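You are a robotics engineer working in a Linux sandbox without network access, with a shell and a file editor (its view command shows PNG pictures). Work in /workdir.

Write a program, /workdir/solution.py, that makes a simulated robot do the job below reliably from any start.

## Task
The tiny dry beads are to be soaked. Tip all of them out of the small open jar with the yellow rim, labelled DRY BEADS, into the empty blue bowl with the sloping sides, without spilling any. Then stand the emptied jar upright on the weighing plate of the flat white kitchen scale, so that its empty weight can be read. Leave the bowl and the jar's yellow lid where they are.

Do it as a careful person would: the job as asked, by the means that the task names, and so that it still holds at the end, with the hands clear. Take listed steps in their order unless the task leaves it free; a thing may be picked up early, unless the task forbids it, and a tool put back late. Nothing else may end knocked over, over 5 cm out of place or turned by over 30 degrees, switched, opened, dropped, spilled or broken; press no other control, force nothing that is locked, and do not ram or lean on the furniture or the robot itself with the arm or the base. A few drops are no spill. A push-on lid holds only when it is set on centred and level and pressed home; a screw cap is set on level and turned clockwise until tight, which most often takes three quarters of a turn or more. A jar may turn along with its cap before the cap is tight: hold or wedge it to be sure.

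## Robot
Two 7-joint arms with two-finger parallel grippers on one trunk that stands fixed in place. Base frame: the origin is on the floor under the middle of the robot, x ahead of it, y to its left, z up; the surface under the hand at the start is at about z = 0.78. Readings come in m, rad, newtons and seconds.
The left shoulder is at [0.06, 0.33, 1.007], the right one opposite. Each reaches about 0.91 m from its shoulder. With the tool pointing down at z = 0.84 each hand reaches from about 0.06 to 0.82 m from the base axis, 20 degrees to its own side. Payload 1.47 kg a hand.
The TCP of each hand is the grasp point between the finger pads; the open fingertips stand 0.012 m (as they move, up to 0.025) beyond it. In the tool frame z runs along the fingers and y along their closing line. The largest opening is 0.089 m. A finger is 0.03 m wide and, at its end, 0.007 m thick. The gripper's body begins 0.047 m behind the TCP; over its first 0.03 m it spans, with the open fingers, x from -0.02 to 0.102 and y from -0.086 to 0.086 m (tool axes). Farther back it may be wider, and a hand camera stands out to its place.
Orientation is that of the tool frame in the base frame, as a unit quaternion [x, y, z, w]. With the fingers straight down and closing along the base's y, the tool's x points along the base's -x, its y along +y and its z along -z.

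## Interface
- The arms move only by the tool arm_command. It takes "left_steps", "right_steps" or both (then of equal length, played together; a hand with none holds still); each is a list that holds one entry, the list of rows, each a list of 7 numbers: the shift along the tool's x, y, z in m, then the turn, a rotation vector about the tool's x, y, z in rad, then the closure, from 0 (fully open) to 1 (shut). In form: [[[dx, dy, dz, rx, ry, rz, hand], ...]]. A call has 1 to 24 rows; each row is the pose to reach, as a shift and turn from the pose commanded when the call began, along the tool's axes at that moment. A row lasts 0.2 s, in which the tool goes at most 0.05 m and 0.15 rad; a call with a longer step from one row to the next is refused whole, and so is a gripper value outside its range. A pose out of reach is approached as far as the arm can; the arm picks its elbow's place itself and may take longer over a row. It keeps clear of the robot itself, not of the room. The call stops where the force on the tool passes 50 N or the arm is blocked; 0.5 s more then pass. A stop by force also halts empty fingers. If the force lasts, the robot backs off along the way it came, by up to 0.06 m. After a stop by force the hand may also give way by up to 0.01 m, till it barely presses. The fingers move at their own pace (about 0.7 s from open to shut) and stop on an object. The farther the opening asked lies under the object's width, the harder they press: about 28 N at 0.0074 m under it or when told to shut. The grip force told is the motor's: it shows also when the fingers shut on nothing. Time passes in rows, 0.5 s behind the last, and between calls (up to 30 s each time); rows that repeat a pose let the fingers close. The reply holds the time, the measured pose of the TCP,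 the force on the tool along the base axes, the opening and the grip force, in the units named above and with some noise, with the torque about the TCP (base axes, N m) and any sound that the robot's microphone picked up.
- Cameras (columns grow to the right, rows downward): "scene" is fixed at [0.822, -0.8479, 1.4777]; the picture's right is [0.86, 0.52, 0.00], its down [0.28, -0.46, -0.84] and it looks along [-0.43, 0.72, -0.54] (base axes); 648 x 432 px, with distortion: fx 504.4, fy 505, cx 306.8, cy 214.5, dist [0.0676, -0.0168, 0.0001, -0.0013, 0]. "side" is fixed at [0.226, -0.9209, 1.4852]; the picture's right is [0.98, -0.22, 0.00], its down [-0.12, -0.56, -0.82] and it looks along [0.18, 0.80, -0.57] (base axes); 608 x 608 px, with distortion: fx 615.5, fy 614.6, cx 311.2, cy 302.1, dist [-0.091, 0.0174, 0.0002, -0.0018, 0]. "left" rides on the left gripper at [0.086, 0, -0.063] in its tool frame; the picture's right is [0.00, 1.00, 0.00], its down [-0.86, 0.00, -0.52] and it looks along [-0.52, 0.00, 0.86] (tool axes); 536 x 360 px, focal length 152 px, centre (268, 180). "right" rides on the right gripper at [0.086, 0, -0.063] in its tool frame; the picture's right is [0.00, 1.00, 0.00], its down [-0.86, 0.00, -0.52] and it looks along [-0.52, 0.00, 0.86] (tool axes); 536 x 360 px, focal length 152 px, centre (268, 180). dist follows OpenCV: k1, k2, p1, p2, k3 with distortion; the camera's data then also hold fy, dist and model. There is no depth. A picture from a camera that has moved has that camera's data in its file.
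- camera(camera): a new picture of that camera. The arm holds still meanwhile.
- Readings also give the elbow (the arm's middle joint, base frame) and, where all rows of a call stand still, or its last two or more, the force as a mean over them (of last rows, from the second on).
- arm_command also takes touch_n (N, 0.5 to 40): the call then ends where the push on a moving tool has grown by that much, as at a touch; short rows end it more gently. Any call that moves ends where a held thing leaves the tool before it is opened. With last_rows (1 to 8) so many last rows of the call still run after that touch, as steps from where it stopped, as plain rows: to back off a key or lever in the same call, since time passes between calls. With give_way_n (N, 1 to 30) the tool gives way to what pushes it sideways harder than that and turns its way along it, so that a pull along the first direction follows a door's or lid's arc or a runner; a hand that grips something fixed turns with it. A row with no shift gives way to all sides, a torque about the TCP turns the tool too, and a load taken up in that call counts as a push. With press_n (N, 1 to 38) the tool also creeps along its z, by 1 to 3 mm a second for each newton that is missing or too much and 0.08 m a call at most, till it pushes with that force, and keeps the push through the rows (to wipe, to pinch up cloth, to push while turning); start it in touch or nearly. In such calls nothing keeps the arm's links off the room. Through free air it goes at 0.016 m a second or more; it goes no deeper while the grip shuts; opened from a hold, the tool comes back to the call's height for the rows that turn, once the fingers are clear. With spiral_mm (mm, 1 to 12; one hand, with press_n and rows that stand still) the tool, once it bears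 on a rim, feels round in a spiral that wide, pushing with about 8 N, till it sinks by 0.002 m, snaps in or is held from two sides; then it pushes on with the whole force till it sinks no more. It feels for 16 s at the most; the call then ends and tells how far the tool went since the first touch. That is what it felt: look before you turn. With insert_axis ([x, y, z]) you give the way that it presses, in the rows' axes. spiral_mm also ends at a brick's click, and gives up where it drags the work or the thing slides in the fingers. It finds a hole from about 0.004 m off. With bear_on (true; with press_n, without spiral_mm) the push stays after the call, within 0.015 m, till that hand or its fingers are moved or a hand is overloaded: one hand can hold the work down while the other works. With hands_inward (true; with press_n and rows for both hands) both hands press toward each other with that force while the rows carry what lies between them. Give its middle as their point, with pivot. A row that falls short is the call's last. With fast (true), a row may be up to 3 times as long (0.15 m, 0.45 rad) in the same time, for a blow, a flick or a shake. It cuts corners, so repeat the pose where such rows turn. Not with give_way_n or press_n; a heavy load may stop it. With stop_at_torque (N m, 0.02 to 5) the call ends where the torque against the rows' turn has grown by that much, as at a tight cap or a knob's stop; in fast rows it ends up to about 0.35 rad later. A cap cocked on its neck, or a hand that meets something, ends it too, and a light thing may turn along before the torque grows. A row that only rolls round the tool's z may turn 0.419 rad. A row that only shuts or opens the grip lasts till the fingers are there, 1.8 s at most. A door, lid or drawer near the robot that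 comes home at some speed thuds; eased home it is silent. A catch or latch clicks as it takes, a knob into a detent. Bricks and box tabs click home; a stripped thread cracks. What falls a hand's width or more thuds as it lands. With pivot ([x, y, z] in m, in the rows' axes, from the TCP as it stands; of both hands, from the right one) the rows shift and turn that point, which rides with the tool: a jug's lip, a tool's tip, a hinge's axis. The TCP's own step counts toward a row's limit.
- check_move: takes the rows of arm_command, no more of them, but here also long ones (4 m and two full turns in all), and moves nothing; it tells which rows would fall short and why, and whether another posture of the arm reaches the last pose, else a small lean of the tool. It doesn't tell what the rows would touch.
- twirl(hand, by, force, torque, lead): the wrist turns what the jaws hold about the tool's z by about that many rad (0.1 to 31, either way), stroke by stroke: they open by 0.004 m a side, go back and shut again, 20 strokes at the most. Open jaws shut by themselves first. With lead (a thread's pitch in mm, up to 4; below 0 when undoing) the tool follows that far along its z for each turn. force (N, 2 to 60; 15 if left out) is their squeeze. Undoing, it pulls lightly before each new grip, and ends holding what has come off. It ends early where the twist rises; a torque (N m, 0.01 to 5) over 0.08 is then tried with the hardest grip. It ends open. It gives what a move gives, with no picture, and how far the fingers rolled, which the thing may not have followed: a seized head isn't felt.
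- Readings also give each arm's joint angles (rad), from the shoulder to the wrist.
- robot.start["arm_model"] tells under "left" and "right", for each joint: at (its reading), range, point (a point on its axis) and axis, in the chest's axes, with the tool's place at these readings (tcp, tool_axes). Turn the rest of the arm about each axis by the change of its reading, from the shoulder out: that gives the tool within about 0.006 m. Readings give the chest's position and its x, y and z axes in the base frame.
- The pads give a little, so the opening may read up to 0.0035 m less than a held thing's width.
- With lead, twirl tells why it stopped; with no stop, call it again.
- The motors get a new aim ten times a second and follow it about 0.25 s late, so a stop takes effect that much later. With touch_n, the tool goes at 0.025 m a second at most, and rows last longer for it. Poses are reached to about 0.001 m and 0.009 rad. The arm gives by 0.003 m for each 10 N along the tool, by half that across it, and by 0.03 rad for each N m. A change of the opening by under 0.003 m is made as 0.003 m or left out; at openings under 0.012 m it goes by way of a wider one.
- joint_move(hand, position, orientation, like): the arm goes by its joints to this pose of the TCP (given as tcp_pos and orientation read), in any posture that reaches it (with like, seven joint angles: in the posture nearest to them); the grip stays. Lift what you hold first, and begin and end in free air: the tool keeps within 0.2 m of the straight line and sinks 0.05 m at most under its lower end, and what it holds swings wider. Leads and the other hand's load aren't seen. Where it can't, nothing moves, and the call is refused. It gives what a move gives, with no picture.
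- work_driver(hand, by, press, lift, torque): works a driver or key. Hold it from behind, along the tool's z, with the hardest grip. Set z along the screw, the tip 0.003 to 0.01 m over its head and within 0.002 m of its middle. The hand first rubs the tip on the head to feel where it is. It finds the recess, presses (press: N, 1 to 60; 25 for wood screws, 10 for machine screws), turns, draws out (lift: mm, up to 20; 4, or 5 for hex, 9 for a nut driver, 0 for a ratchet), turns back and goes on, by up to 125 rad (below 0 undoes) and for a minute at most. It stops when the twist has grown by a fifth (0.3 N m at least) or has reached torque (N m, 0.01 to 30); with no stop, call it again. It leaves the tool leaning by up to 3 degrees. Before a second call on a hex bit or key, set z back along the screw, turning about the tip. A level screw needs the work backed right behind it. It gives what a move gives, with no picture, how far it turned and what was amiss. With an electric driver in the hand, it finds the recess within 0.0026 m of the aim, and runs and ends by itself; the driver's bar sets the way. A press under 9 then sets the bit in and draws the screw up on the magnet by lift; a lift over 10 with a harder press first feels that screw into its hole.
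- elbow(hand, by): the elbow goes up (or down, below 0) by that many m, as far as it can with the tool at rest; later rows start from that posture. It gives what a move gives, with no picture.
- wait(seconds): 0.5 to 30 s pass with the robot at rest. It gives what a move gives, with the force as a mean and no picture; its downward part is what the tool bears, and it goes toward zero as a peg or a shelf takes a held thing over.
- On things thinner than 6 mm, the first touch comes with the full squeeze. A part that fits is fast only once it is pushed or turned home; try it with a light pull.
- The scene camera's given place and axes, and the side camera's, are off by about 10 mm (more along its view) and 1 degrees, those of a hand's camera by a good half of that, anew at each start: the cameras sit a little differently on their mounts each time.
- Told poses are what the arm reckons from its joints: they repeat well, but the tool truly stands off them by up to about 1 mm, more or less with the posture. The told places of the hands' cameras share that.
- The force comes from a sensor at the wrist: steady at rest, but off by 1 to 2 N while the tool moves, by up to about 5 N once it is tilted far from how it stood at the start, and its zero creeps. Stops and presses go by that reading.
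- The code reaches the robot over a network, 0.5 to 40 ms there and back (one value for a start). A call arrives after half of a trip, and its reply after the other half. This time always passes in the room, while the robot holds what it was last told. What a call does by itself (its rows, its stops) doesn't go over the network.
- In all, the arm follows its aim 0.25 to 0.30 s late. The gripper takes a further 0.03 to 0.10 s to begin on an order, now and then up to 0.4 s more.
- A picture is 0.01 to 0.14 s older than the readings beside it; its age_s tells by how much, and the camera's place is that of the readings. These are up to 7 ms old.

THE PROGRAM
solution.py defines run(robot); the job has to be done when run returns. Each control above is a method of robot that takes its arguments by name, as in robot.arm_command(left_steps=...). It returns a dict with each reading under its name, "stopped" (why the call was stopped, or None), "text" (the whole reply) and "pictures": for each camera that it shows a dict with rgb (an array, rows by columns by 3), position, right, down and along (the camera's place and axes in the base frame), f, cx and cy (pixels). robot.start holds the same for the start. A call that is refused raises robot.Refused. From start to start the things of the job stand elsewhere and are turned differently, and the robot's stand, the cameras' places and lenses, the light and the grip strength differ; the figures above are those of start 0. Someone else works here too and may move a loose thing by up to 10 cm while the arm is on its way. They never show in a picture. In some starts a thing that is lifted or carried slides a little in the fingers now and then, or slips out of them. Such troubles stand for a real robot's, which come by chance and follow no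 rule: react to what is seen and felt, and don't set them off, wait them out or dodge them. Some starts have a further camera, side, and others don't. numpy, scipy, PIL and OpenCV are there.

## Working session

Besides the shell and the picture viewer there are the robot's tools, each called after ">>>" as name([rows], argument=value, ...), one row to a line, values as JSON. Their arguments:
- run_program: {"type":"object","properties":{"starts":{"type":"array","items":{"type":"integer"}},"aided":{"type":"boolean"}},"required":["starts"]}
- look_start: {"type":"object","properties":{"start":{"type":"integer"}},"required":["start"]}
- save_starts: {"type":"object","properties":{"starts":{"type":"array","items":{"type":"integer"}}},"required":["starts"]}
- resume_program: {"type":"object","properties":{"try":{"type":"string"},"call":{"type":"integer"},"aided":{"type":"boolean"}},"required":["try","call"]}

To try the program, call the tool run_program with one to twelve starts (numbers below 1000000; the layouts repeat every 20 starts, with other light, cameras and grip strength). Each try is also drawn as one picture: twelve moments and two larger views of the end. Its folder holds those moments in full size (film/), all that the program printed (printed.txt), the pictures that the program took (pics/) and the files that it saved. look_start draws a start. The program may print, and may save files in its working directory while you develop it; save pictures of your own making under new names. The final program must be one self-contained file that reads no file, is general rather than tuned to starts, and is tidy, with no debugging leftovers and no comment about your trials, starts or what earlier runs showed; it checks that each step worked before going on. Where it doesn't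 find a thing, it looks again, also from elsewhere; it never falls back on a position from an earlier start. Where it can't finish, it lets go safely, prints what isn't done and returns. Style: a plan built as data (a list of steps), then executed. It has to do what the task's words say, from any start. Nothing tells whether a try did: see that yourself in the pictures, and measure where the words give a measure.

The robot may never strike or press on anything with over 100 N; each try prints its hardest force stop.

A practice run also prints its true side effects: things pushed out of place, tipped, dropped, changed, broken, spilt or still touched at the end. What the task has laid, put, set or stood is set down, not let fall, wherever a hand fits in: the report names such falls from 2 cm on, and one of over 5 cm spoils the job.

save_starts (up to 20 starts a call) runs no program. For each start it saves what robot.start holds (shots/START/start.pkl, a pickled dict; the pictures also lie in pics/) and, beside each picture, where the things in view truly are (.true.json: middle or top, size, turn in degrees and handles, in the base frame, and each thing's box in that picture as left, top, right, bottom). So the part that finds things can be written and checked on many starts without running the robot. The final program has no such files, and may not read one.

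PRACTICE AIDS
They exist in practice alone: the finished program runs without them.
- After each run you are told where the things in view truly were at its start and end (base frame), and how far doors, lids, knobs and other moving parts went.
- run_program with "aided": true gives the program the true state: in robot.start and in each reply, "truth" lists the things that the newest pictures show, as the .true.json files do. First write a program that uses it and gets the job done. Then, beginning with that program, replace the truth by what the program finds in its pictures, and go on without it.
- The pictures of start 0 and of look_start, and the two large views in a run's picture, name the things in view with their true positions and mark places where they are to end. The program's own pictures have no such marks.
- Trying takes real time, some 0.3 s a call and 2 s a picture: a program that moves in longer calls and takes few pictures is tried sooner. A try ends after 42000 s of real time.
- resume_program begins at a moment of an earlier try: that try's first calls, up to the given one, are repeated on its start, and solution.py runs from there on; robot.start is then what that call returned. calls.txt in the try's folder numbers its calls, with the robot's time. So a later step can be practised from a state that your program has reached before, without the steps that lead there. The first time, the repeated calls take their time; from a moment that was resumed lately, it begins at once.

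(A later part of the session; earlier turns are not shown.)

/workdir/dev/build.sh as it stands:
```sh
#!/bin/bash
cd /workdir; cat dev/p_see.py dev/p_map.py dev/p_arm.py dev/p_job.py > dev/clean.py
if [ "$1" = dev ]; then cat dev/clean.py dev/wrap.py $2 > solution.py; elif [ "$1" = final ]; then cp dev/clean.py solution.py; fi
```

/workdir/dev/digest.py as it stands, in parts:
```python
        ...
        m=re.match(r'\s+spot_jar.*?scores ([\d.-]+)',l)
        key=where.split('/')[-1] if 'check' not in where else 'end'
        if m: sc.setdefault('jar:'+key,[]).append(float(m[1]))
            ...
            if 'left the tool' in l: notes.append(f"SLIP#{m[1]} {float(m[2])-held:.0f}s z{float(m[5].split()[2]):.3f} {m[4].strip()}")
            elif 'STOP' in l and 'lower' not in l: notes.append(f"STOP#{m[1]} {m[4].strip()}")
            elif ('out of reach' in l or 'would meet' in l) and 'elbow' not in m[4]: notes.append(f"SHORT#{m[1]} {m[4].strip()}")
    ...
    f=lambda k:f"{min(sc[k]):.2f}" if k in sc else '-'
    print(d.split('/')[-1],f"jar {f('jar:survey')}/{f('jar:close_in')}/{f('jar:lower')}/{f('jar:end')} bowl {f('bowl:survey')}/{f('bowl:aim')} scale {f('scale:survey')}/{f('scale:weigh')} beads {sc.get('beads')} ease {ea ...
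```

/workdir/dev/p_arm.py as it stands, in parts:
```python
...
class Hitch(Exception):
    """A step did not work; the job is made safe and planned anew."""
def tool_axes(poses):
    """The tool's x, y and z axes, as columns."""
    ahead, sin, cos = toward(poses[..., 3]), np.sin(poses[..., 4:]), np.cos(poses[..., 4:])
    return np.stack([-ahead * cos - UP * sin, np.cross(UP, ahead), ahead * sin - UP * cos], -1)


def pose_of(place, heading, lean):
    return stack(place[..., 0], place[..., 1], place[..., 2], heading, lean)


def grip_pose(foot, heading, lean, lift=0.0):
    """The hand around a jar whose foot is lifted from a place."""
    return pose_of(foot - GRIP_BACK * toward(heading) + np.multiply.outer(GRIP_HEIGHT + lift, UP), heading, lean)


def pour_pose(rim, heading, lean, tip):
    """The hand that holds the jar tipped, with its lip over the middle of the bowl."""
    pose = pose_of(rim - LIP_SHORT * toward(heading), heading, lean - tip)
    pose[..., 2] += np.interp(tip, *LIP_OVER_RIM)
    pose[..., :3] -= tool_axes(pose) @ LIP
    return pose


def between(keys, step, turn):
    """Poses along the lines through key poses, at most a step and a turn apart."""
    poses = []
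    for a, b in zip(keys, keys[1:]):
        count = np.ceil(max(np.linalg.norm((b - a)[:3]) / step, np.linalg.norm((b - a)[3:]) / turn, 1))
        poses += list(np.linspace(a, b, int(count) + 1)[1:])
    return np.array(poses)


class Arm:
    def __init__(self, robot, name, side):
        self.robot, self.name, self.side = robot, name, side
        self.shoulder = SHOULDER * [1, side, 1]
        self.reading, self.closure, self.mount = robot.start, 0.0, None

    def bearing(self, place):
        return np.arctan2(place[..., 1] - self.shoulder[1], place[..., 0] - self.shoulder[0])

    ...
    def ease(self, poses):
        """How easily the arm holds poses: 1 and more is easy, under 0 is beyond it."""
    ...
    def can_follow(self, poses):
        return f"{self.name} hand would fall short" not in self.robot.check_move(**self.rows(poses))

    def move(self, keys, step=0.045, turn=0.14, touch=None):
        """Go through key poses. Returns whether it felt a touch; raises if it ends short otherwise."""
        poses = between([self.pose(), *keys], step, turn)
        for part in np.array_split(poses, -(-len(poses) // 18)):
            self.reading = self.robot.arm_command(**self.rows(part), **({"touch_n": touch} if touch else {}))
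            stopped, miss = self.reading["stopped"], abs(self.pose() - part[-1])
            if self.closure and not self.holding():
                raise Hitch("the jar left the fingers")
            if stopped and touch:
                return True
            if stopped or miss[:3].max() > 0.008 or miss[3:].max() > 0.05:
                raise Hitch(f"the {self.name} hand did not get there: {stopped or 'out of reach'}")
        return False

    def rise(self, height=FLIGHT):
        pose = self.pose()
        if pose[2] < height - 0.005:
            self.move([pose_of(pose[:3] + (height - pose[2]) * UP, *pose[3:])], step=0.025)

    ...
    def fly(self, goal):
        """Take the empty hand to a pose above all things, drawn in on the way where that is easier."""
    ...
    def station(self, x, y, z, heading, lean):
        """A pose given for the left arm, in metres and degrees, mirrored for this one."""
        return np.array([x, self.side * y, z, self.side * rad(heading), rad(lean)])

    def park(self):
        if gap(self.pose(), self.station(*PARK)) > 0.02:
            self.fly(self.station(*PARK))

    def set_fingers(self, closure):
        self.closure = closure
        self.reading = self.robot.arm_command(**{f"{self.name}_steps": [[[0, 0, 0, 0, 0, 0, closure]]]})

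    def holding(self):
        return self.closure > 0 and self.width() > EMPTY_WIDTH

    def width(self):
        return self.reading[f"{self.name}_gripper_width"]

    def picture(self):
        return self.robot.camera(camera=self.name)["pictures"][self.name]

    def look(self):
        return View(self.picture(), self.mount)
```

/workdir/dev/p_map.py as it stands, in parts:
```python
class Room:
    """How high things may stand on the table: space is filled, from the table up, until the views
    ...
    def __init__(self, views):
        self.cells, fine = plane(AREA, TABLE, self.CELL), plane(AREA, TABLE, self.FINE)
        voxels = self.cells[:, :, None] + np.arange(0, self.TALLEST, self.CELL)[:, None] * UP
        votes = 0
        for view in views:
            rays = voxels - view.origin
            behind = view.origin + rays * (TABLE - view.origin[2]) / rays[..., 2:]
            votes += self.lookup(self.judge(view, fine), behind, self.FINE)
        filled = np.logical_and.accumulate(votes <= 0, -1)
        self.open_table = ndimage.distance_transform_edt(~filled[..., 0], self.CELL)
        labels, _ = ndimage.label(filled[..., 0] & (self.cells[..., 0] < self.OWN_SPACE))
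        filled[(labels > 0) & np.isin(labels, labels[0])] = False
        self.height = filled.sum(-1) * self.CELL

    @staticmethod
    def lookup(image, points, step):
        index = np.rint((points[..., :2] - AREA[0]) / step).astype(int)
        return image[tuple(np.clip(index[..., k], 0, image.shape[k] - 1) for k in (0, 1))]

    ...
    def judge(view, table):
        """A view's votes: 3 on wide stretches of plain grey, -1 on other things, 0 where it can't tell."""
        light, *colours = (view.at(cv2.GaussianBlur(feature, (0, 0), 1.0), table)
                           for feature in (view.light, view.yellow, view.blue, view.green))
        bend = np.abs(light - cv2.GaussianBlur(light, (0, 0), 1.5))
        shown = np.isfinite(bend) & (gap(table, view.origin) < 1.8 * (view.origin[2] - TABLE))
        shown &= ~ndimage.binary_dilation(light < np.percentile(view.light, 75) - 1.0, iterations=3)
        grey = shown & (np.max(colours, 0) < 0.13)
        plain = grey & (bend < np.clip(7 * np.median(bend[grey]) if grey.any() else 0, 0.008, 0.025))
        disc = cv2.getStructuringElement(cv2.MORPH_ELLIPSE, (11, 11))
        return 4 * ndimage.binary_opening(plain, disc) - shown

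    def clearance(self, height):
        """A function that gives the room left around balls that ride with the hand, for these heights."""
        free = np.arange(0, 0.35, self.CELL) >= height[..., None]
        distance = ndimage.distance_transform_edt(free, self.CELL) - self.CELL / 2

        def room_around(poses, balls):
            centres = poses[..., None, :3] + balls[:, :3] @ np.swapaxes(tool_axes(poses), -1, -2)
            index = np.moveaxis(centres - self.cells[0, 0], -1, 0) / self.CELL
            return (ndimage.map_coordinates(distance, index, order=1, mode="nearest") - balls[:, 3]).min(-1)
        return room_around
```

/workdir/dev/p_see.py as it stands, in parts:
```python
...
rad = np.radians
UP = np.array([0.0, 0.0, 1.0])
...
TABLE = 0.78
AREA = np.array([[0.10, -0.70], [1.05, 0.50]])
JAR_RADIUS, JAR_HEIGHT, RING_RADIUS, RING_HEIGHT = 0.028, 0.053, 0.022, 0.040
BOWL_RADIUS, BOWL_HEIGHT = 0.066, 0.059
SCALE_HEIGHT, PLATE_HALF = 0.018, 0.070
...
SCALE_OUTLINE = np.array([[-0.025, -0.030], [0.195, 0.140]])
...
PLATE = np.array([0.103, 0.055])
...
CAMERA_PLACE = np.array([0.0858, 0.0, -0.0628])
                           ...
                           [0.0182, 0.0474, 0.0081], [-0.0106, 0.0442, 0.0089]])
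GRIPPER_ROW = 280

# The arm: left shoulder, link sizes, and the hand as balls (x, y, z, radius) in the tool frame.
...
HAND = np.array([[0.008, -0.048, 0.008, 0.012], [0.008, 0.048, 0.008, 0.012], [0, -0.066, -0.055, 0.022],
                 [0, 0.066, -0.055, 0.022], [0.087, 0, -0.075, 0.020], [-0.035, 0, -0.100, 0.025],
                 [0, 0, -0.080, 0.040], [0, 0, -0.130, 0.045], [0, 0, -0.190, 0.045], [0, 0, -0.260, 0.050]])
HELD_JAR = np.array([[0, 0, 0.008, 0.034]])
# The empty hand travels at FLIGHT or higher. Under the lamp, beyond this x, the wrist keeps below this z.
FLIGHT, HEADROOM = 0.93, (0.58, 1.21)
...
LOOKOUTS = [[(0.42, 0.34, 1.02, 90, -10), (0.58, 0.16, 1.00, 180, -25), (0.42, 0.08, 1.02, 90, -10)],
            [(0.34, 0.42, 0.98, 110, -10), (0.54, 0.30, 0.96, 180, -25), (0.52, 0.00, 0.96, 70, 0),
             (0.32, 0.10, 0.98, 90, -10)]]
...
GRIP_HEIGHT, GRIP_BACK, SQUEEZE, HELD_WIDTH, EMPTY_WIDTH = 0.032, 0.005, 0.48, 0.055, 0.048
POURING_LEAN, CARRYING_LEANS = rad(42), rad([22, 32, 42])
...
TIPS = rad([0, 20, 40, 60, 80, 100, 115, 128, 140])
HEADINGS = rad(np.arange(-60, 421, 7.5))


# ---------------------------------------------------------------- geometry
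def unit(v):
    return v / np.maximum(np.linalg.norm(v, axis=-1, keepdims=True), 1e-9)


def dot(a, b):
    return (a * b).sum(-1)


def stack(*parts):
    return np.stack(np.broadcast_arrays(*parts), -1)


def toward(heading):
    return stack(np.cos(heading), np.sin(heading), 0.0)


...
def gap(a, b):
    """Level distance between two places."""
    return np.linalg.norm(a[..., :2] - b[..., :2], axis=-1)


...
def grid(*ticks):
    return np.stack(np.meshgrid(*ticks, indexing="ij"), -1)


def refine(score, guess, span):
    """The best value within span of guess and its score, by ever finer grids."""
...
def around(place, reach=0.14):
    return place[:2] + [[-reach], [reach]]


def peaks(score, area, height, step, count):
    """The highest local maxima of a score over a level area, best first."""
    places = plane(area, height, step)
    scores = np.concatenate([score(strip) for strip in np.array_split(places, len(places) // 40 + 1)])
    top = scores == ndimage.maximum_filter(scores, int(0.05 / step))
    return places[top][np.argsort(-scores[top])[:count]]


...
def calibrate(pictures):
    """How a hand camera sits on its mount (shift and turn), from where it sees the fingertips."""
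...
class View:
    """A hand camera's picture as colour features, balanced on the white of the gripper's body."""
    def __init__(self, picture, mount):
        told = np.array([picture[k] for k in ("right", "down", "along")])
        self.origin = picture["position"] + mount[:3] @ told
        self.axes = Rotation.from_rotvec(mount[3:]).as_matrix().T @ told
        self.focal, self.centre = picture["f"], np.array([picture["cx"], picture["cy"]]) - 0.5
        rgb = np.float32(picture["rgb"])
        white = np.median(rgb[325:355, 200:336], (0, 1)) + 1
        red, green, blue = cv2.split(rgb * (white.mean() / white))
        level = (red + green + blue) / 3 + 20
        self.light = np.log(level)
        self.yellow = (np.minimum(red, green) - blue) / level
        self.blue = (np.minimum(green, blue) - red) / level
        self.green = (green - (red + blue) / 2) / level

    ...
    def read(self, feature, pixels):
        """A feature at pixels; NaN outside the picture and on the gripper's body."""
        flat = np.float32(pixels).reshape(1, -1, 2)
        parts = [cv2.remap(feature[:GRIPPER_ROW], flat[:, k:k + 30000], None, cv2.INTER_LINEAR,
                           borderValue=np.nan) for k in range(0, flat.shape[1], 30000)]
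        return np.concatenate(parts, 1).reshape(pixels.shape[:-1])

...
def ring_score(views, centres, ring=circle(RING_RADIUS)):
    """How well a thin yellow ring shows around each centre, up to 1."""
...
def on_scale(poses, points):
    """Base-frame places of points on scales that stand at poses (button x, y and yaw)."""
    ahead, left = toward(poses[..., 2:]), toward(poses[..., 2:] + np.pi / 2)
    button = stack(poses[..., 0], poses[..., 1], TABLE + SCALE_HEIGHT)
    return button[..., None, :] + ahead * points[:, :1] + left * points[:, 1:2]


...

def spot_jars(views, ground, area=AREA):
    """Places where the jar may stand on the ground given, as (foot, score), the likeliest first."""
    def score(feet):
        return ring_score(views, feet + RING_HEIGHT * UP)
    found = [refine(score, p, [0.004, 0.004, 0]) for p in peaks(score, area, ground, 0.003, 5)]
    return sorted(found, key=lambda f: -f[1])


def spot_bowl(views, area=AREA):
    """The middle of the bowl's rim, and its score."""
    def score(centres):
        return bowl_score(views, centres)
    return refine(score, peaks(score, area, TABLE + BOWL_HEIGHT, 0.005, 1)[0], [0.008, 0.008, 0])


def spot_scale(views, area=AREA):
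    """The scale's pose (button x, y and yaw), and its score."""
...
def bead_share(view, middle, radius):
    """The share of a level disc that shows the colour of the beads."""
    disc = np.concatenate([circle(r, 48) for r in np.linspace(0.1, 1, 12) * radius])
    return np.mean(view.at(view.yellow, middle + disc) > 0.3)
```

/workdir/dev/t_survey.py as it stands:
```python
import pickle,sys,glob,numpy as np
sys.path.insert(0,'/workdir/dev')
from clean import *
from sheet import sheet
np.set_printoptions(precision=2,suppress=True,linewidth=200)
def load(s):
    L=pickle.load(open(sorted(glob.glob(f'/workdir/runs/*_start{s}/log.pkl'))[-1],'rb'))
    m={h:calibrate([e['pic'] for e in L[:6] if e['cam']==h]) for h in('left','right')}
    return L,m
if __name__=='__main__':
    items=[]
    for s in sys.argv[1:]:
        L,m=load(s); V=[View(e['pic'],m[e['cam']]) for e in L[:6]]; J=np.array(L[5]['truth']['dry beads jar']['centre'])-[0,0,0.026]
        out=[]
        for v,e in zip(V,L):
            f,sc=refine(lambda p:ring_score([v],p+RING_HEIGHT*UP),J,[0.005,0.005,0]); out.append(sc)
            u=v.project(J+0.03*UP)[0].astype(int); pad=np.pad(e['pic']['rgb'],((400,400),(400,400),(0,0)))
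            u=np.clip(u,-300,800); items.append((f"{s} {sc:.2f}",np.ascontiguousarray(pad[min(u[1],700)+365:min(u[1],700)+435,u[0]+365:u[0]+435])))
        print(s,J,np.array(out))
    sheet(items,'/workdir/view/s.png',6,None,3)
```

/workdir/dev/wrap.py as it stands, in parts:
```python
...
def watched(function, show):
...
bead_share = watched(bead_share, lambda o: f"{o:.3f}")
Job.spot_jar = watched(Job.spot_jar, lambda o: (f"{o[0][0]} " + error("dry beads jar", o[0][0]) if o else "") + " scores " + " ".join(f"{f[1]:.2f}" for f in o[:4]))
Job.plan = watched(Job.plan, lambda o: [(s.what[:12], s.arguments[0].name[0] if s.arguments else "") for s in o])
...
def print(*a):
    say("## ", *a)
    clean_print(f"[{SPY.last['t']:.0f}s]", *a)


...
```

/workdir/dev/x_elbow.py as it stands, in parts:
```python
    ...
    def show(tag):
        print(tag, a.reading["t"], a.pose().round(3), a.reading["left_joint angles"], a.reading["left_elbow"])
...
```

View /workdir/view/s.png

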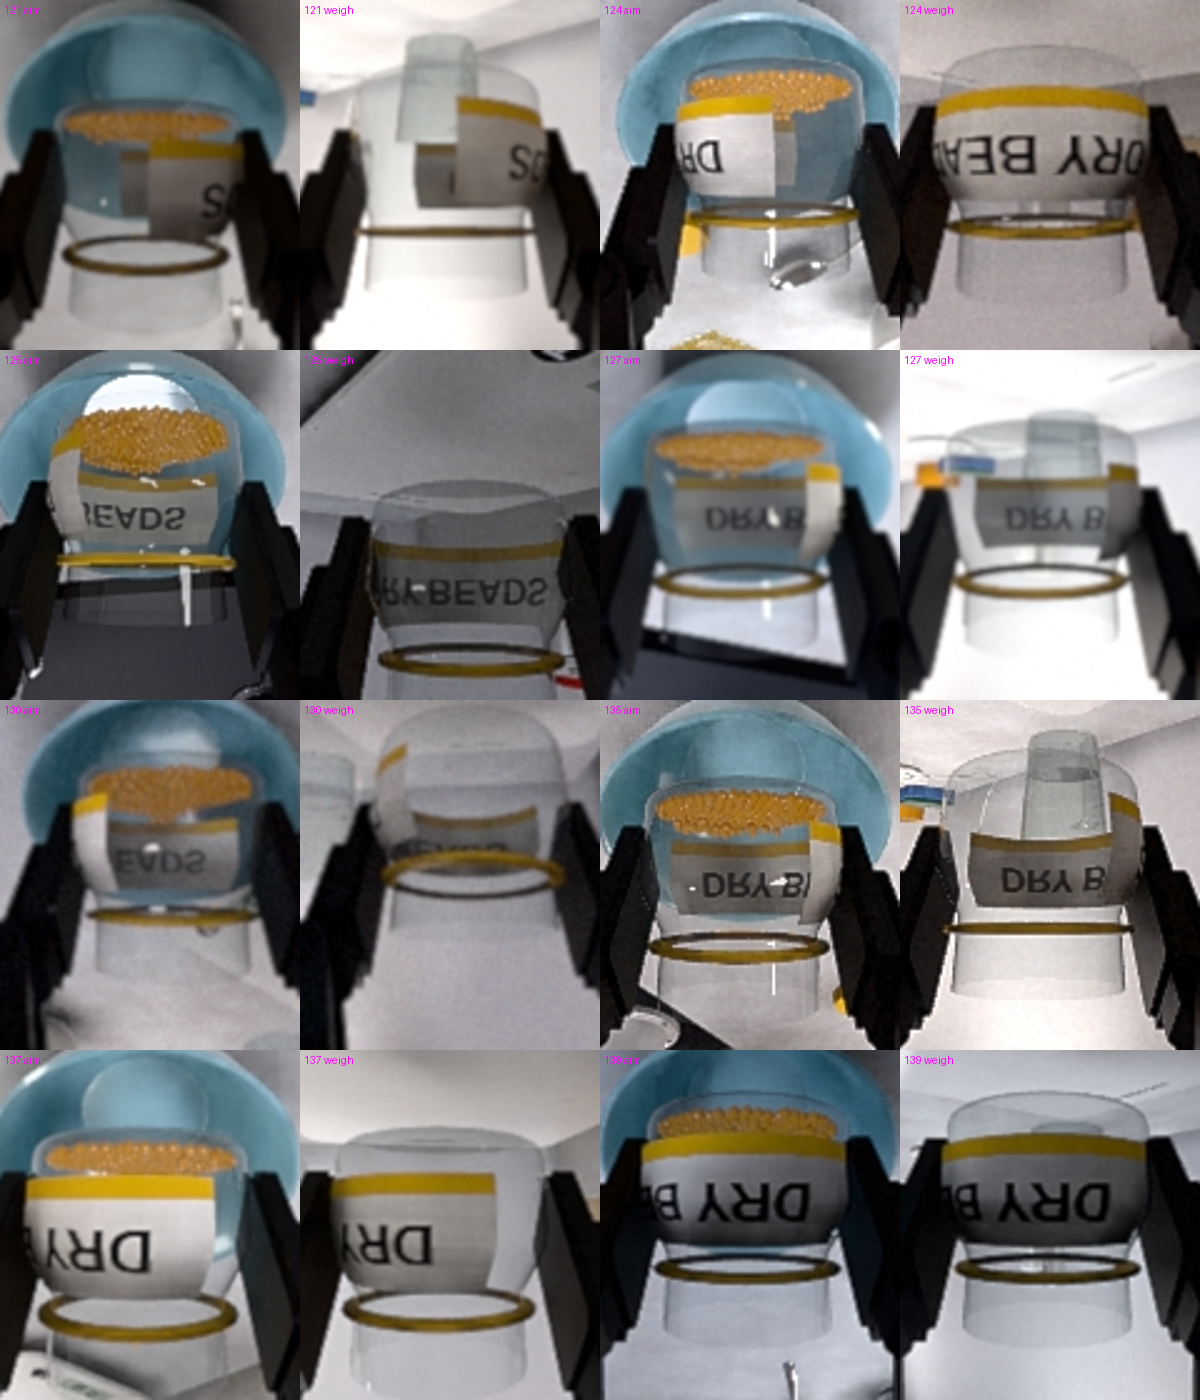

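```bash
cd /workdir && cp -r dev/p_job.py dev/old_job_1.py && python3 - <<'EOF'
p='dev/p_see.py'; s=open(p).read()
s=s.replace("""GRIPPER_ROW = 280
""","""# The right half of what the open gripper hides in that camera's picture, in pixels from its centre.
GRIPPER_OUTLINE = np.array([[0, 126], [80, 126], [48, 52], [50, 22], [86, 22], [118, 80], [242, 180], [0, 180]])
""")
s=s.replace("""        level = (red + green + blue) / 3 + 20
""","""        level = (red + green + blue) / 3 + 20
        for side in (-1, 1):
            cv2.fillPoly(level, [np.int32(self.centre + GRIPPER_OUTLINE * [side, 1])], np.nan)
""")
s=s.replace('''"""A feature at pixels; NaN outside the picture and on the gripper's body."""''','''"""A feature at pixels; NaN outside the picture and on the gripper."""''')
s=s.replace("""        parts = [cv2.remap(feature[:GRIPPER_ROW], flat[:, k:k + 30000], None, cv2.INTER_LINEAR,
                           borderValue=np.nan) for k in range(0, flat.shape[1], 30000)]""","""        parts = [cv2.remap(feature, flat[:, k:k + 30000], None, cv2.INTER_LINEAR, borderValue=np.nan)
                 for k in range(0, flat.shape[1], 30000)]""")
s=s.replace("HELD_JAR = np.array([[0, 0, 0.008, 0.034]])","# The held jar likewise, where it is gripped and where it hangs after sliding in the fingers.\nHELD_JAR = np.array([[0, 0, 0.008, 0.034], [0.008, 0, 0.017, 0.034]])")
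open(p,'w').write(s)

p='dev/p_map.py'; s=open(p).read()
s=s.replace("np.percentile(view.light, 75)","np.nanpercentile(view.light, 75)")
open(p,'w').write(s)

p='dev/p_arm.py'; s=open(p).read()
a=s.index("def between("); b=s.index("class Arm:")
s=s[:a]+'''def between(keys, step, turn):
    """Evenly spaced poses along the lines through key poses, at most a step and a turn apart."""
    keys = np.array(keys, float)
    legs = np.diff(keys, axis=0)
    rows = np.maximum(np.linalg.norm(legs[:, :3], axis=1) / step, np.linalg.norm(legs[:, 3:], axis=1) / turn)
    marks = np.r_[0, np.cumsum(rows + 1e-6)]
    samples = np.linspace(0, marks[-1], int(marks[-1]) + 2)[1:]
    return stack(*(np.interp(samples, marks, values) for values in keys.T))


'''+s[b:]
s=s.replace("step=0.045, turn=0.14, touch=None","step=0.045, turn=0.13, touch=None")
open(p,'w').write(s)
EOF
cat > dev/p_job.py <<'EOF'


# ---------------------------------------------------------------- the job

Step = namedtuple("Step", "what action arguments", defaults=[()])


def strain(margin):
    return np.maximum(1 - margin, 0) ** 2 + 3 * np.maximum(0.3 - margin, 0)


class Job:
    def __init__(self, robot):
        self.robot = robot
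        self.arms = [Arm(robot, "right", -1), Arm(robot, "left", 1)]
        self.jar = self.bowl = self.scale = self.room = None
        self.lean, self.poured, self.weighed = POURING_LEAN, False, False

    # What stands where.

    def plate(self):
        return on_scale(self.scale, PLATE[None])[0]

    def off_scale(self, places):
        """How far places lie outside the scale's outline; below 0 inside it."""
        offset = places - on_scale(self.scale, SCALE_OUTLINE.mean(0)[None])[0]
        local = stack(*(dot(offset, toward(self.scale[2] + turn)) for turn in (0, np.pi / 2)))
        return (abs(local) - np.ptp(SCALE_OUTLINE, axis=0) / 2).max(-1)

    def clearance(self, poses, balls, bowl=True, scale=True):
        """The room around the hand, with or without the bowl and the scale as obstacles."""
        cells = self.room.cells
        return self.room.clearance(poses, balls, np.maximum(
            bowl * (gap(cells, self.bowl) < BOWL_RADIUS + 0.003) * (BOWL_HEIGHT + 0.005),
            scale * (self.off_scale(cells) < 0.003) * (SCALE_HEIGHT + 0.001)))

    def spot_jar(self, views, area):
        """Where the jar's foot may be, on the table or on the scale, as (foot, score), best first."""
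        on_table = [f for f in spot_jars(views, TABLE, area) if self.off_scale(f[0]) > 0]
        raised = [f for f in spot_jars(views, TABLE + SCALE_HEIGHT, area) if self.off_scale(f[0]) < 0]
        return sorted(on_table + raised, key=lambda f: -f[1])

    def see_jar(self, view, place, reach):
        """The likeliest foot of the jar within reach of a place, and its score."""
        found = self.spot_jar([view], around(place, reach))
        return found[0] if found else (place, 0.0)

    def give_room(self, arm):
        for other in self.arms:
            if other is not arm:
                other.park()

    def look_over(self, arm, place, slant=0.0):
        """A close view of a place, from as near to the given slant off the vertical as the arm can."""
        self.give_room(arm)
        heading, lean = grid(arm.side * HEADINGS, rad(np.arange(-40, 41, 10))).reshape(-1, 2).T
        poses = pose_of(place * [1, 1, 0] + FLIGHT * UP, heading, lean)
        camera, sight = tool_axes(poses) @ CAMERA_PLACE, lean + rad(22)
        back = (FLIGHT + camera[:, 2] - place[2]) * np.tan(sight)
        poses[:, :2] -= (camera + back[:, None] * toward(heading))[:, :2]
        cost = strain(arm.ease(poses)) + (sight - slant) ** 2 + 0.03 * abs(heading - arm.pose()[3])
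        arm.fly(poses[cost.argmin()])
        return arm.look()

    def nearest_arm(self, place):
        return min(self.arms, key=lambda arm: gap(arm.shoulder, place))

    def survey(self):
        """Look over the table with both hands, then from other places, until everything is found."""
        pictures = {arm: [] for arm in self.arms}
        for lookouts in LOOKOUTS:
            for arm in self.arms:
                self.give_room(arm)
                for lookout in lookouts:
                    arm.fly(arm.station(*lookout))
                    pictures[arm].append(arm.picture())
                if arm.mount is None:
                    arm.mount = calibrate(pictures[arm])
            missing = self.take_stock(pictures)
            if not missing:
                return
        raise Hitch(f"{missing} could not be made out")

    def take_stock(self, pictures):
        """Note the things and the clutter that the pictures show. Returns what is missing, if anything."""
        if any(arm.mount is None for arm in self.arms):
            return "the fingertips"
        views = [View(picture, arm.mount) for arm in self.arms for picture in pictures[arm]]
        (bowl, bowl_seen), (scale, scale_seen) = spot_bowl(views), spot_scale(views)
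        if min(bowl_seen, scale_seen) < 0.3:
            return "the blue bowl" if bowl_seen < 0.3 else "the scale"
        self.bowl, self.scale, self.room = bowl, scale, Room(views)
        self.room.height[(gap(self.room.cells, bowl) < 0.1) | (self.off_scale(self.room.cells) < 0.03)] = 0
        for place, _ in self.spot_jar(views, AREA)[:4]:
            arm = self.nearest_arm(place)
            if gap(place, arm.shoulder) < 0.85:
                foot, score = self.see_jar(self.look_over(arm, place, rad(40)), place, 0.08)
                if score > 0.42:
                    self.jar = foot
                    self.room.height[gap(self.room.cells, foot) < 0.05] = 0
                    return None
        return "the jar"

    # Which way the hand points. A stop is (cost, upright pose) for each of the HEADINGS.

    def standing_stop(self, arm, foot, lean):
        """The hand around a jar that stands at a place, or at each of several."""
        foot = foot[..., None, :]
        low, high = (grip_pose(foot, arm.side * HEADINGS, lean, lift) for lift in (0.0, 0.08))
        room = self.clearance(low, HAND, scale=foot[..., 2].max() < TABLE + 0.01)
        return strain(np.minimum(arm.ease(low), arm.ease(high))) + strain(room / 0.025), low

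    def pouring_stop(self, arm):
        poses = pour_pose(self.bowl, arm.side * HEADINGS[:, None], POURING_LEAN, TIPS)
        room = self.clearance(poses, HAND, bowl=False)
        return strain(arm.ease(poses).min(1)) + strain(room.min(1) / 0.02), poses[:, 0]

    @staticmethod
    def easiest_way(arm, stops):
        """The cost of the easiest way through stops, and the pose at each."""
        total, ways = stops[0][0], [[pose] for pose in stops[0][1]]
        for (_, before), (cost, poses) in zip(stops, stops[1:]):
            line = np.linspace(before[:, None], poses[None], 8)[1:-1] + [0, 0, 0.03, 0, 0]
            turn = abs(before[:, None, 3] - poses[None, :, 3])
            through = total[:, None] + 0.5 * strain(arm.ease(line).min(0)) + 0.03 * turn
            ways = [ways[k] + [pose] for k, pose in zip(through.argmin(0), poses)]
            total = through.min(0) + cost
        return total.min(), ways[total.argmin()]

    def next_pose(self, arm, stop):
        """The pose at a stop that the hand best goes on to from where it is."""
        return self.easiest_way(arm, [(np.zeros(1), arm.pose()[None]), stop])[1][1]

    def errand(self, arm, source, pour, target):
        """The cost, and the first pose, of taking the jar from source to target, pouring on the way or not."""
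        options = [self.easiest_way(arm, [self.standing_stop(arm, source, lean),
                                          *([self.pouring_stop(arm)] if pour else []),
                                          self.standing_stop(arm, target, lean)])
                   for lean in ([POURING_LEAN] if pour else CARRYING_LEANS)]
        cost, poses = min(options, key=lambda option: option[0])
        return cost, poses[0]

    def open_spot(self, arms, near):
        """A place on the open table that all these arms reach well, near the places given."""
        cells = self.room.cells[::3, ::3].reshape(-1, 3)
        room = np.minimum.reduce([self.room.open_table[::3, ::3].ravel(), self.off_scale(cells),
                                  gap(cells, self.bowl) - BOWL_RADIUS])
        roomy = room >= min(0.04, room.max())
        cells, room = cells[roomy], room[roomy]
        cost = strain(room / 0.11) + sum(gap(cells, place) for place in near)
        for arm in arms:
            cost += self.standing_stop(arm, cells, POURING_LEAN)[0].min(1)
        return cells[cost.argmin()]

    def low_way(self, arm, goal):
        """Poses that take the upright jar to above a goal, round things rather than high over them."""
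        start, share = arm.pose(), np.linspace(0, 1, 41)[:, None]
        aside = np.cross(UP, unit((goal - start)[:3] * [1, 1, 0]))
        ways = []
        for bow, lag in grid(np.arange(-0.18, 0.19, 0.03), [-0.3, 0, 0.3]).reshape(-1, 2):
            way = start + share * (goal - start)
            way[:, :3] += min(1, 5 * gap(start, goal)) * bow * np.sin(np.pi * share) * aside
            way[:, 3:4] += lag * np.sin(np.pi * share) * (goal[3] - start[3])
            ways.append(way)
        ways, lifts = np.array(ways), np.arange(0.025, 0.16, 0.01)
        ways[..., 2] = TABLE + GRIP_HEIGHT
        clear = self.clearance(ways[:, :, None] + np.outer(lifts, [0, 0, 1, 0, 0]), np.r_[HAND, HELD_JAR]) > 0.008
        lift = np.where(clear.any(-1), lifts[clear.argmax(-1)], lifts[-1])
        lift = ndimage.uniform_filter1d(ndimage.maximum_filter1d(lift, 5), 3)
        ways[..., 2] += lift
        near_edge = Room.lookup(self.room.open_table, ways[..., :3], Room.CELL) < 0.04
        lengths = gap(ways[:, 1:], ways[:, :-1])
        cost = (lengths * (1 + 3 * near_edge[:, 1:] + 60 * (lift[:, 1:] - lifts[0]))).sum(1)
        return ways[np.argmin(cost + strain(arm.ease(ways).min(1)))]

    # The steps.

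    def pick_up(self, arm, pour, target):
        self.give_room(arm)
        self.weighed = False
        for _ in range(6):
            heading, self.lean = self.errand(arm, self.jar, pour, target)[1][3:]
            if self.close_in(arm, heading):
                break
        else:
            raise Hitch("the jar does not stay in one place")
        if arm.move([grip_pose(self.jar, heading, self.lean)], step=0.01, touch=3):
            raise Hitch("the hand met something beside the jar")
        arm.set_fingers(SQUEEZE)
        if abs(arm.width() - HELD_WIDTH) > 0.005:
            arm.set_fingers(0.0)
            raise Hitch("the fingers did not close on the jar")

    def close_in(self, arm, heading):
        """Come down over the jar in stages; False if it turns out to stand elsewhere."""
        expected = self.jar
        arm.fly(grip_pose(expected, heading, self.lean, FLIGHT - expected[2] - GRIP_HEIGHT))
        self.jar, score = self.see_jar(arm.look(), expected, 0.14)
        if gap(self.jar, expected) > 0.02 and score > 0.25:
            return False
        if score < 0.42:
            raise Hitch("the jar is no longer where it was")
        for lift in (0.075, 0.045):
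            if arm.move([grip_pose(self.jar, heading, self.lean, lift)], step=0.015, touch=3):
                raise Hitch("the hand met something over the jar")
            foot, score = self.see_jar(arm.look(), self.jar, 0.01)
            if score < 0.22 or gap(foot, self.jar) > 0.008:
                return False
        return True

    def carry(self, arm, goal):
        """Take the upright jar to a pose at least as high as the goal."""
        way = self.low_way(arm, goal)
        way[-1, 2] = max(way[-1, 2], goal[2])
        if way[0, 2] > arm.pose()[2] + 0.005:
            arm.move(way[:1], step=0.015)
        arm.move(way[1:], step=0.02, turn=0.09)

    def pour(self, arm):
        barred = np.zeros(len(HEADINGS))
        for _ in range(5):
            cost, poses = self.pouring_stop(arm)
            heading = self.next_pose(arm, (cost + barred, poses))[3]
            way = pour_pose(self.bowl, heading, self.lean, TIPS)
            self.carry(arm, way[0])
            if not arm.can_follow(way):
                barred += 20 * (abs(arm.side * HEADINGS - heading) < rad(12))
            elif self.aim(arm, way):
                break
        else:
            raise Hitch("there is no good way to tip the jar over the bowl")
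        arm.move(way[4:6], turn=0.05)
        arm.move(way[6:], turn=0.02)
        arm.wait(1.5)
        arm.move(way[-2:0:-1], turn=0.1)
        self.poured = bead_share(arm.look(), self.bowl - BOWL_DEPTH * UP, 0.03) > 0.03
        arm.move(way[:1], turn=0.1)
        if not self.poured:
            raise Hitch("no beads are seen in the bowl")

    def aim(self, arm, way):
        """Tip the jar part of the way, watching the bowl; False, and upright again, if that has moved."""
        for part in (way[1:3], way[3:4]):
            arm.move(part, step=0.015, turn=0.08)
            bowl, score = spot_bowl([arm.look()], around(self.bowl))
            if score < 0.14 or gap(bowl, self.bowl) > 0.012:
                arm.move(way[1::-1] + [0, 0, 0.02, 0, 0], step=0.015, turn=0.08)
                if score < 0.14:
                    raise Hitch("the bowl is not under the jar")
                self.bowl = bowl
                return False
        return True

    def weigh(self, arm):
        for _ in range(4):
            plate = self.plate()
            heading = self.next_pose(arm, self.standing_stop(arm, plate, self.lean))[3]
            self.carry(arm, grip_pose(plate - 0.08 * toward(heading), heading, self.lean, 0.03))
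            scale, score = spot_scale([arm.look()], around(self.scale))
            if score < 0.3:
                raise Hitch("the scale is no longer where it was")
            if gap(on_scale(scale, PLATE[None])[0], plate) < 0.02:
                return self.set_down(arm, plate, heading)
            self.scale = scale
        raise Hitch("the scale does not stay in one place")

    def set_down(self, arm, foot, heading=None):
        """Stand the jar at a place by touch, let go, and see that it stays standing."""
        if heading is None:
            heading = self.next_pose(arm, self.standing_stop(arm, foot, self.lean))[3]
        self.carry(arm, grip_pose(foot, heading, self.lean))
        if not arm.move([grip_pose(foot, heading, self.lean, -0.006)], step=0.004, touch=2):
            raise Hitch("nothing was felt under the jar")
        if arm.pose()[2] > foot[2] + GRIP_HEIGHT + 0.024:
            raise Hitch("something is in the way under the jar")
        arm.set_fingers(0.0)
        arm.rise()
        self.jar, score = self.see_jar(arm.look(), foot, 0.03)
        if score < 0.35:
            raise Hitch("the jar is not seen standing where it was put")

    def check_jar(self, arm):
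        """Look into the jar from above: it has to be empty and well within the plate."""
        view = self.look_over(arm, self.jar)
        scale, score = spot_scale([view], around(self.scale))
        self.scale = scale if score > 0.3 else self.scale
        self.jar, score = self.see_jar(view, self.jar, 0.03)
        if bead_share(view, self.jar + RING_HEIGHT * UP, 0.012) > 0.02:
            self.poured = False
            raise Hitch("beads are left in the jar")
        self.weighed = score > 0.35 and gap(self.jar, self.plate()) < PLATE_HALF - JAR_RADIUS
        if not self.weighed:
            raise Hitch("the jar does not stand on the weighing plate")

    def let_go(self):
        """Stand a held jar down on the open table, and lift the open hands away."""
        for arm in self.arms:
            if arm.holding():
                try:
                    pose = arm.pose() + [0, 0, 0.015, 0, 0]
                    arm.move([pose, [*pose[:4], self.lean]], turn=0.07)
                    self.set_down(arm, self.open_spot([arm], [pose]))
                except Hitch:
                    if arm.holding():
                        arm.move([grip_pose(arm.pose()[:3] * [1, 1, 0] + TABLE * UP, *arm.pose()[3:], -0.006)],
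                                 step=0.004, touch=2)
            if arm.closure:
                arm.set_fingers(0.0)
            arm.rise()

    def clear_hands(self):
        for arm in self.arms:
            arm.park()

    # The plans.

    def preparation(self):
        return [Step("free the hands", self.let_go), Step("find the jar, the bowl and the scale", self.survey)]

    def plan(self):
        """The steps that are left, with one hand if it reaches everything well, else with both in turn."""
        pour, plate = not self.poured, self.plate()
        spot = self.open_spot(self.arms, [self.bowl if pour else self.jar, plate])
        shares = [[(arm, self.jar, pour, plate)] for arm in self.arms]
        shares += [[(first, self.jar, pour and early, spot), (second, spot, pour and not early, plate)]
                   for first, second in (self.arms, self.arms[::-1]) for early in (True, False)]
        errands = min(shares, key=lambda share: sum(
            self.errand(*errand)[0] + 0.5 + 0.2 * (k > 0 and errand[2]) for k, errand in enumerate(share)))
        steps = []
        for arm, _, pours, target in errands:
            steps.append(Step("pick up the jar", self.pick_up, (arm, pours, target)))
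            if pours:
                steps.append(Step("tip the beads into the bowl", self.pour, (arm,)))
            if target is spot:
                steps.append(Step("stand the jar where the other hand reaches it", self.set_down, (arm, spot)))
        return steps + [Step("stand the jar on the scale", self.weigh, (arm,)),
                        Step("confirm that the empty jar stands on the scale", self.check_jar, (arm,))]

    def retreat(self):
        return [Step("free the hands", self.let_go), Step("take the hands clear", self.clear_hands)]


def execute(robot, steps):
    """Carry out steps in their order; False as soon as one does not work."""
    for step in steps:
        try:
            step.action(*step.arguments)
        except (Hitch, robot.Refused) as trouble:
            print(f"Could not {step.what}: {trouble}.")
            return False
    return True


def run(robot):
    job = Job(robot)
    for _ in range(ATTEMPTS):
        if execute(robot, job.preparation()) and execute(robot, job.plan()):
            break
    clear = execute(robot, job.retreat())
    goals = {"tipping all the beads into the bowl": job.poured, "standing the jar on the scale": job.weighed,
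             "taking the hands clear": clear}
    undone = [goal for goal, done in goals.items() if not done]
    print(f"Not done: {', '.join(undone)}." if undone else "Done: the beads are in the bowl, the jar is on the scale.")
EOF
python3 - <<'EOF'
p='/workdir/dev/p_see.py'; s=open(p).read()
s=s.replace("BOWL_RADIUS, BOWL_HEIGHT = 0.066, 0.059","BOWL_RADIUS, BOWL_HEIGHT, BOWL_DEPTH = 0.066, 0.059, 0.053")
s=s.replace("HEADINGS = rad(np.arange(-60, 421, 7.5))\n","HEADINGS = rad(np.arange(-60, 421, 7.5))\nATTEMPTS = 8\n")
open(p,'w').write(s)
p='/workdir/dev/p_map.py'; s=open(p).read()
a=s.index("    def clearance(self, height):")
s=s[:a]+'''    def clearance(self, poses, balls, further):
        """The room left around balls that ride with the hand, among the clutter and further heights."""
        height = np.maximum(self.height, further)
        key = height.tobytes()
        if key not in self.distances:
            free = np.arange(0, 0.35, self.CELL) >= height[..., None]
            self.distances[key] = ndimage.distance_transform_edt(free, self.CELL) - self.CELL / 2
        centres = poses[..., None, :3] + balls[:, :3] @ np.swapaxes(tool_axes(poses), -1, -2)
        index = np.moveaxis(centres - self.cells[0, 0], -1, 0) / self.CELL
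        return (ndimage.map_coordinates(self.distances[key], index, order=1, mode="nearest") - balls[:, 3]).min(-1)
'''
s=s.replace("        self.height = filled.sum(-1) * self.CELL\n","        self.height, self.distances = filled.sum(-1) * self.CELL, {}\n")
open(p,'w').write(s)
p='/workdir/dev/p_arm.py'; s=open(p).read()
s=s.replace("    def set_fingers(self, closure):","    def wait(self, seconds):\n        self.reading = self.robot.wait(seconds=seconds)\n\n    def set_fingers(self, closure):")
open(p,'w').write(s)
p='/workdir/dev/digest.py'; s=open(p).read()
s=s.replace("key=where.split('/')[-1] if 'check' not in where else 'end'","key='end' if 'check' in where else 'near' if 'take_stock' in where else where.split('/')[-1]")
s=s.replace("{f('jar:survey')}/{f('jar:close_in')}/{f('jar:lower')}","{f('jar:survey')}/{f('jar:near')}/{f('jar:close_in')}/{f('jar:set_down')}").replace("'lower' not in l","'set_down:' not in l")
open(p,'w').write(s)
EOF
dev/build.sh dev && cat > dev/t_off.py <<'EOF'
import sys,time; sys.path.insert(0,'/workdir/dev')
from t_survey import *
class R: start=None
for s in range(121,141):
    L,m=load(s); V=[View(e['pic'],m[e['cam']]) for e in L[:6]]; J=np.array(L[5]['truth']['dry beads jar']['centre'])
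    t=time.time(); j=Job(R); j.bowl,b=spot_bowl(V); j.scale,c=spot_scale(V); F=j.spot_jar(V,AREA); t=time.time()-t
    aims=[round(float(spot_bowl([View(e['pic'],m[e['cam']])],around(j.bowl))[1]),2) for e in L if e['tag'].endswith('aim')]
    w=[round(float(spot_scale([View(e['pic'],m[e['cam']])],around(j.scale))[1]),2) for e in L if e['tag'].endswith('weigh')]
    print(s,f"{t:.1f}s bowl {b:.2f} scale {c:.2f}",' '.join(f"{f[1]:.2f}@{1000*gap(f[0],J):.0f}" for f in F[:4]),aims,w)
EOF
python3 dev/t_off.py
```

```text
121 5.5s bowl 0.75 scale 0.81 0.48@1 0.08@866 0.07@480 0.07@412 [0.36, 0.43] [0.69]
122 5.4s bowl 0.78 scale 0.78 0.20@0 0.10@775 0.09@357 0.07@34 [0.49, 0.5] [0.74]
123 5.4s bowl 0.69 scale 0.79 0.44@1 0.15@862 0.11@468 0.09@422 [0.34, 0.44] [0.85]
124 5.2s bowl 0.68 scale 0.73 0.31@3 0.10@47 0.10@941 0.07@582 [0.37, 0.39] [0.8]
125 5.2s bowl 0.69 scale 0.66 0.32@1 0.15@575 0.09@53 0.08@165 [0.32, 0.33] [0.73]
126 5.3s bowl 0.71 scale 0.74 0.19@1 0.07@332 0.07@371 0.05@315 [0.35, 0.41] [0.83]
127 5.4s bowl 0.66 scale 0.69 0.15@2 0.06@377 0.04@401 0.04@785 [0.39, 0.36] [0.54]
128 5.4s bowl 0.61 scale 0.73 0.15@2 0.08@886 0.08@34 0.07@33 [0.38, 0.45] [0.73]
129 5.3s bowl 0.75 scale 0.76 0.23@2 0.14@775 0.09@485 0.08@367 [0.42, 0.42] [0.82]
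130 5.4s bowl 0.74 scale 0.82 0.27@2 0.05@412 0.04@843 0.04@348 [0.48, 0.46] [0.78]
131 5.1s bowl 0.76 scale 0.80 0.29@1 0.11@671 0.10@401 0.08@351 [0.32, 0.46] [0.74]
132 5.1s bowl 0.74 scale 0.76 0.30@3 0.09@56 0.07@338 0.07@764 [0.34, 0.45] [0.5]
133 5.3s bowl 0.73 scale 0.78 0.21@2 0.07@403 0.06@770 0.06@383 [0.39, 0.49] [0.8]
134 5.3s bowl 0.73 scale 0.84 0.39@1 0.09@825 0.05@71 0.04@437 [0.32, 0.45] [0.77]
135 5.4s bowl 0.75 scale 0.74 0.28@4 0.06@423 0.05@776 0.05@45 [0.38, 0.47] [0.75]
136 5.4s bowl 0.71 scale 0.67 0.43@2 0.07@43 0.07@535 0.06@119 [0.43, 0.47] [0.69]
137 5.6s bowl 0.70 scale 0.73 0.38@1 0.08@422 0.06@40 0.05@67 [0.31, 0.41] [0.74]
138 5.6s bowl 0.78 scale 0.77 0.29@2 0.13@660 0.12@48 0.08@252 [0.52, 0.53] [0.86]
139 5.6s bowl 0.82 scale 0.82 0.22@1 0.08@283 0.08@47 0.07@334 [0.49, 0.44] [0.59]
140 5.6s bowl 0.72 scale 0.80 0.37@2 0.08@641 0.07@514 0.07@227 [0.33, 0.42] [0.79]
```

```bash
cd /workdir && python3 - <<'EOF'
p='dev/p_see.py'; s=open(p).read()
a=s.index("def spot_jars("); b=s.index("def spot_bowl(")
s=s[:a]+'''def spot_jars(views, footing, area=AREA):
    """Where the jar may stand, as (foot, score), the likeliest first. Footing gives places their height."""
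    def score(places):
        return ring_score(views, footing(places) + RING_HEIGHT * UP)
    found = [refine(score, p, [0.004, 0.004, 0]) for p in peaks(score, area, TABLE, 0.003, 4)]
    return [(footing(place), seen) for place, seen in sorted(found, key=lambda f: -f[1])]


'''+s[b:]
open(p,'w').write(s)
p='dev/p_job.py'; s=open(p).read()
a=s.index("    def spot_jar(self"); b=s.index("    def give_room(")
s=s[:a]+'''    def footing(self, places):
        """Places brought to the height of the table or, where that stands, of the scale."""
        return stack(places[..., 0], places[..., 1], TABLE + SCALE_HEIGHT * (self.off_scale(places) < 0))

    def see_jar(self, view, place, reach):
        """The likeliest foot of the jar within reach of a place, and its score."""
        return spot_jars([view], self.footing, around(place, reach))[0]

'''+s[b:]
s=s.replace("self.spot_jar(views, AREA)[:4]","spot_jars(views, self.footing)")
open(p,'w').write(s)
p='dev/wrap.py'; s=open(p).read()
s=s.replace("Job.spot_jar = watched(Job.spot_jar,","spot_jars = watched(spot_jars,")
open(p,'w').write(s)
EOF
dev/build.sh dev && python3 -c "import solution"
```

```text
(no output)
```

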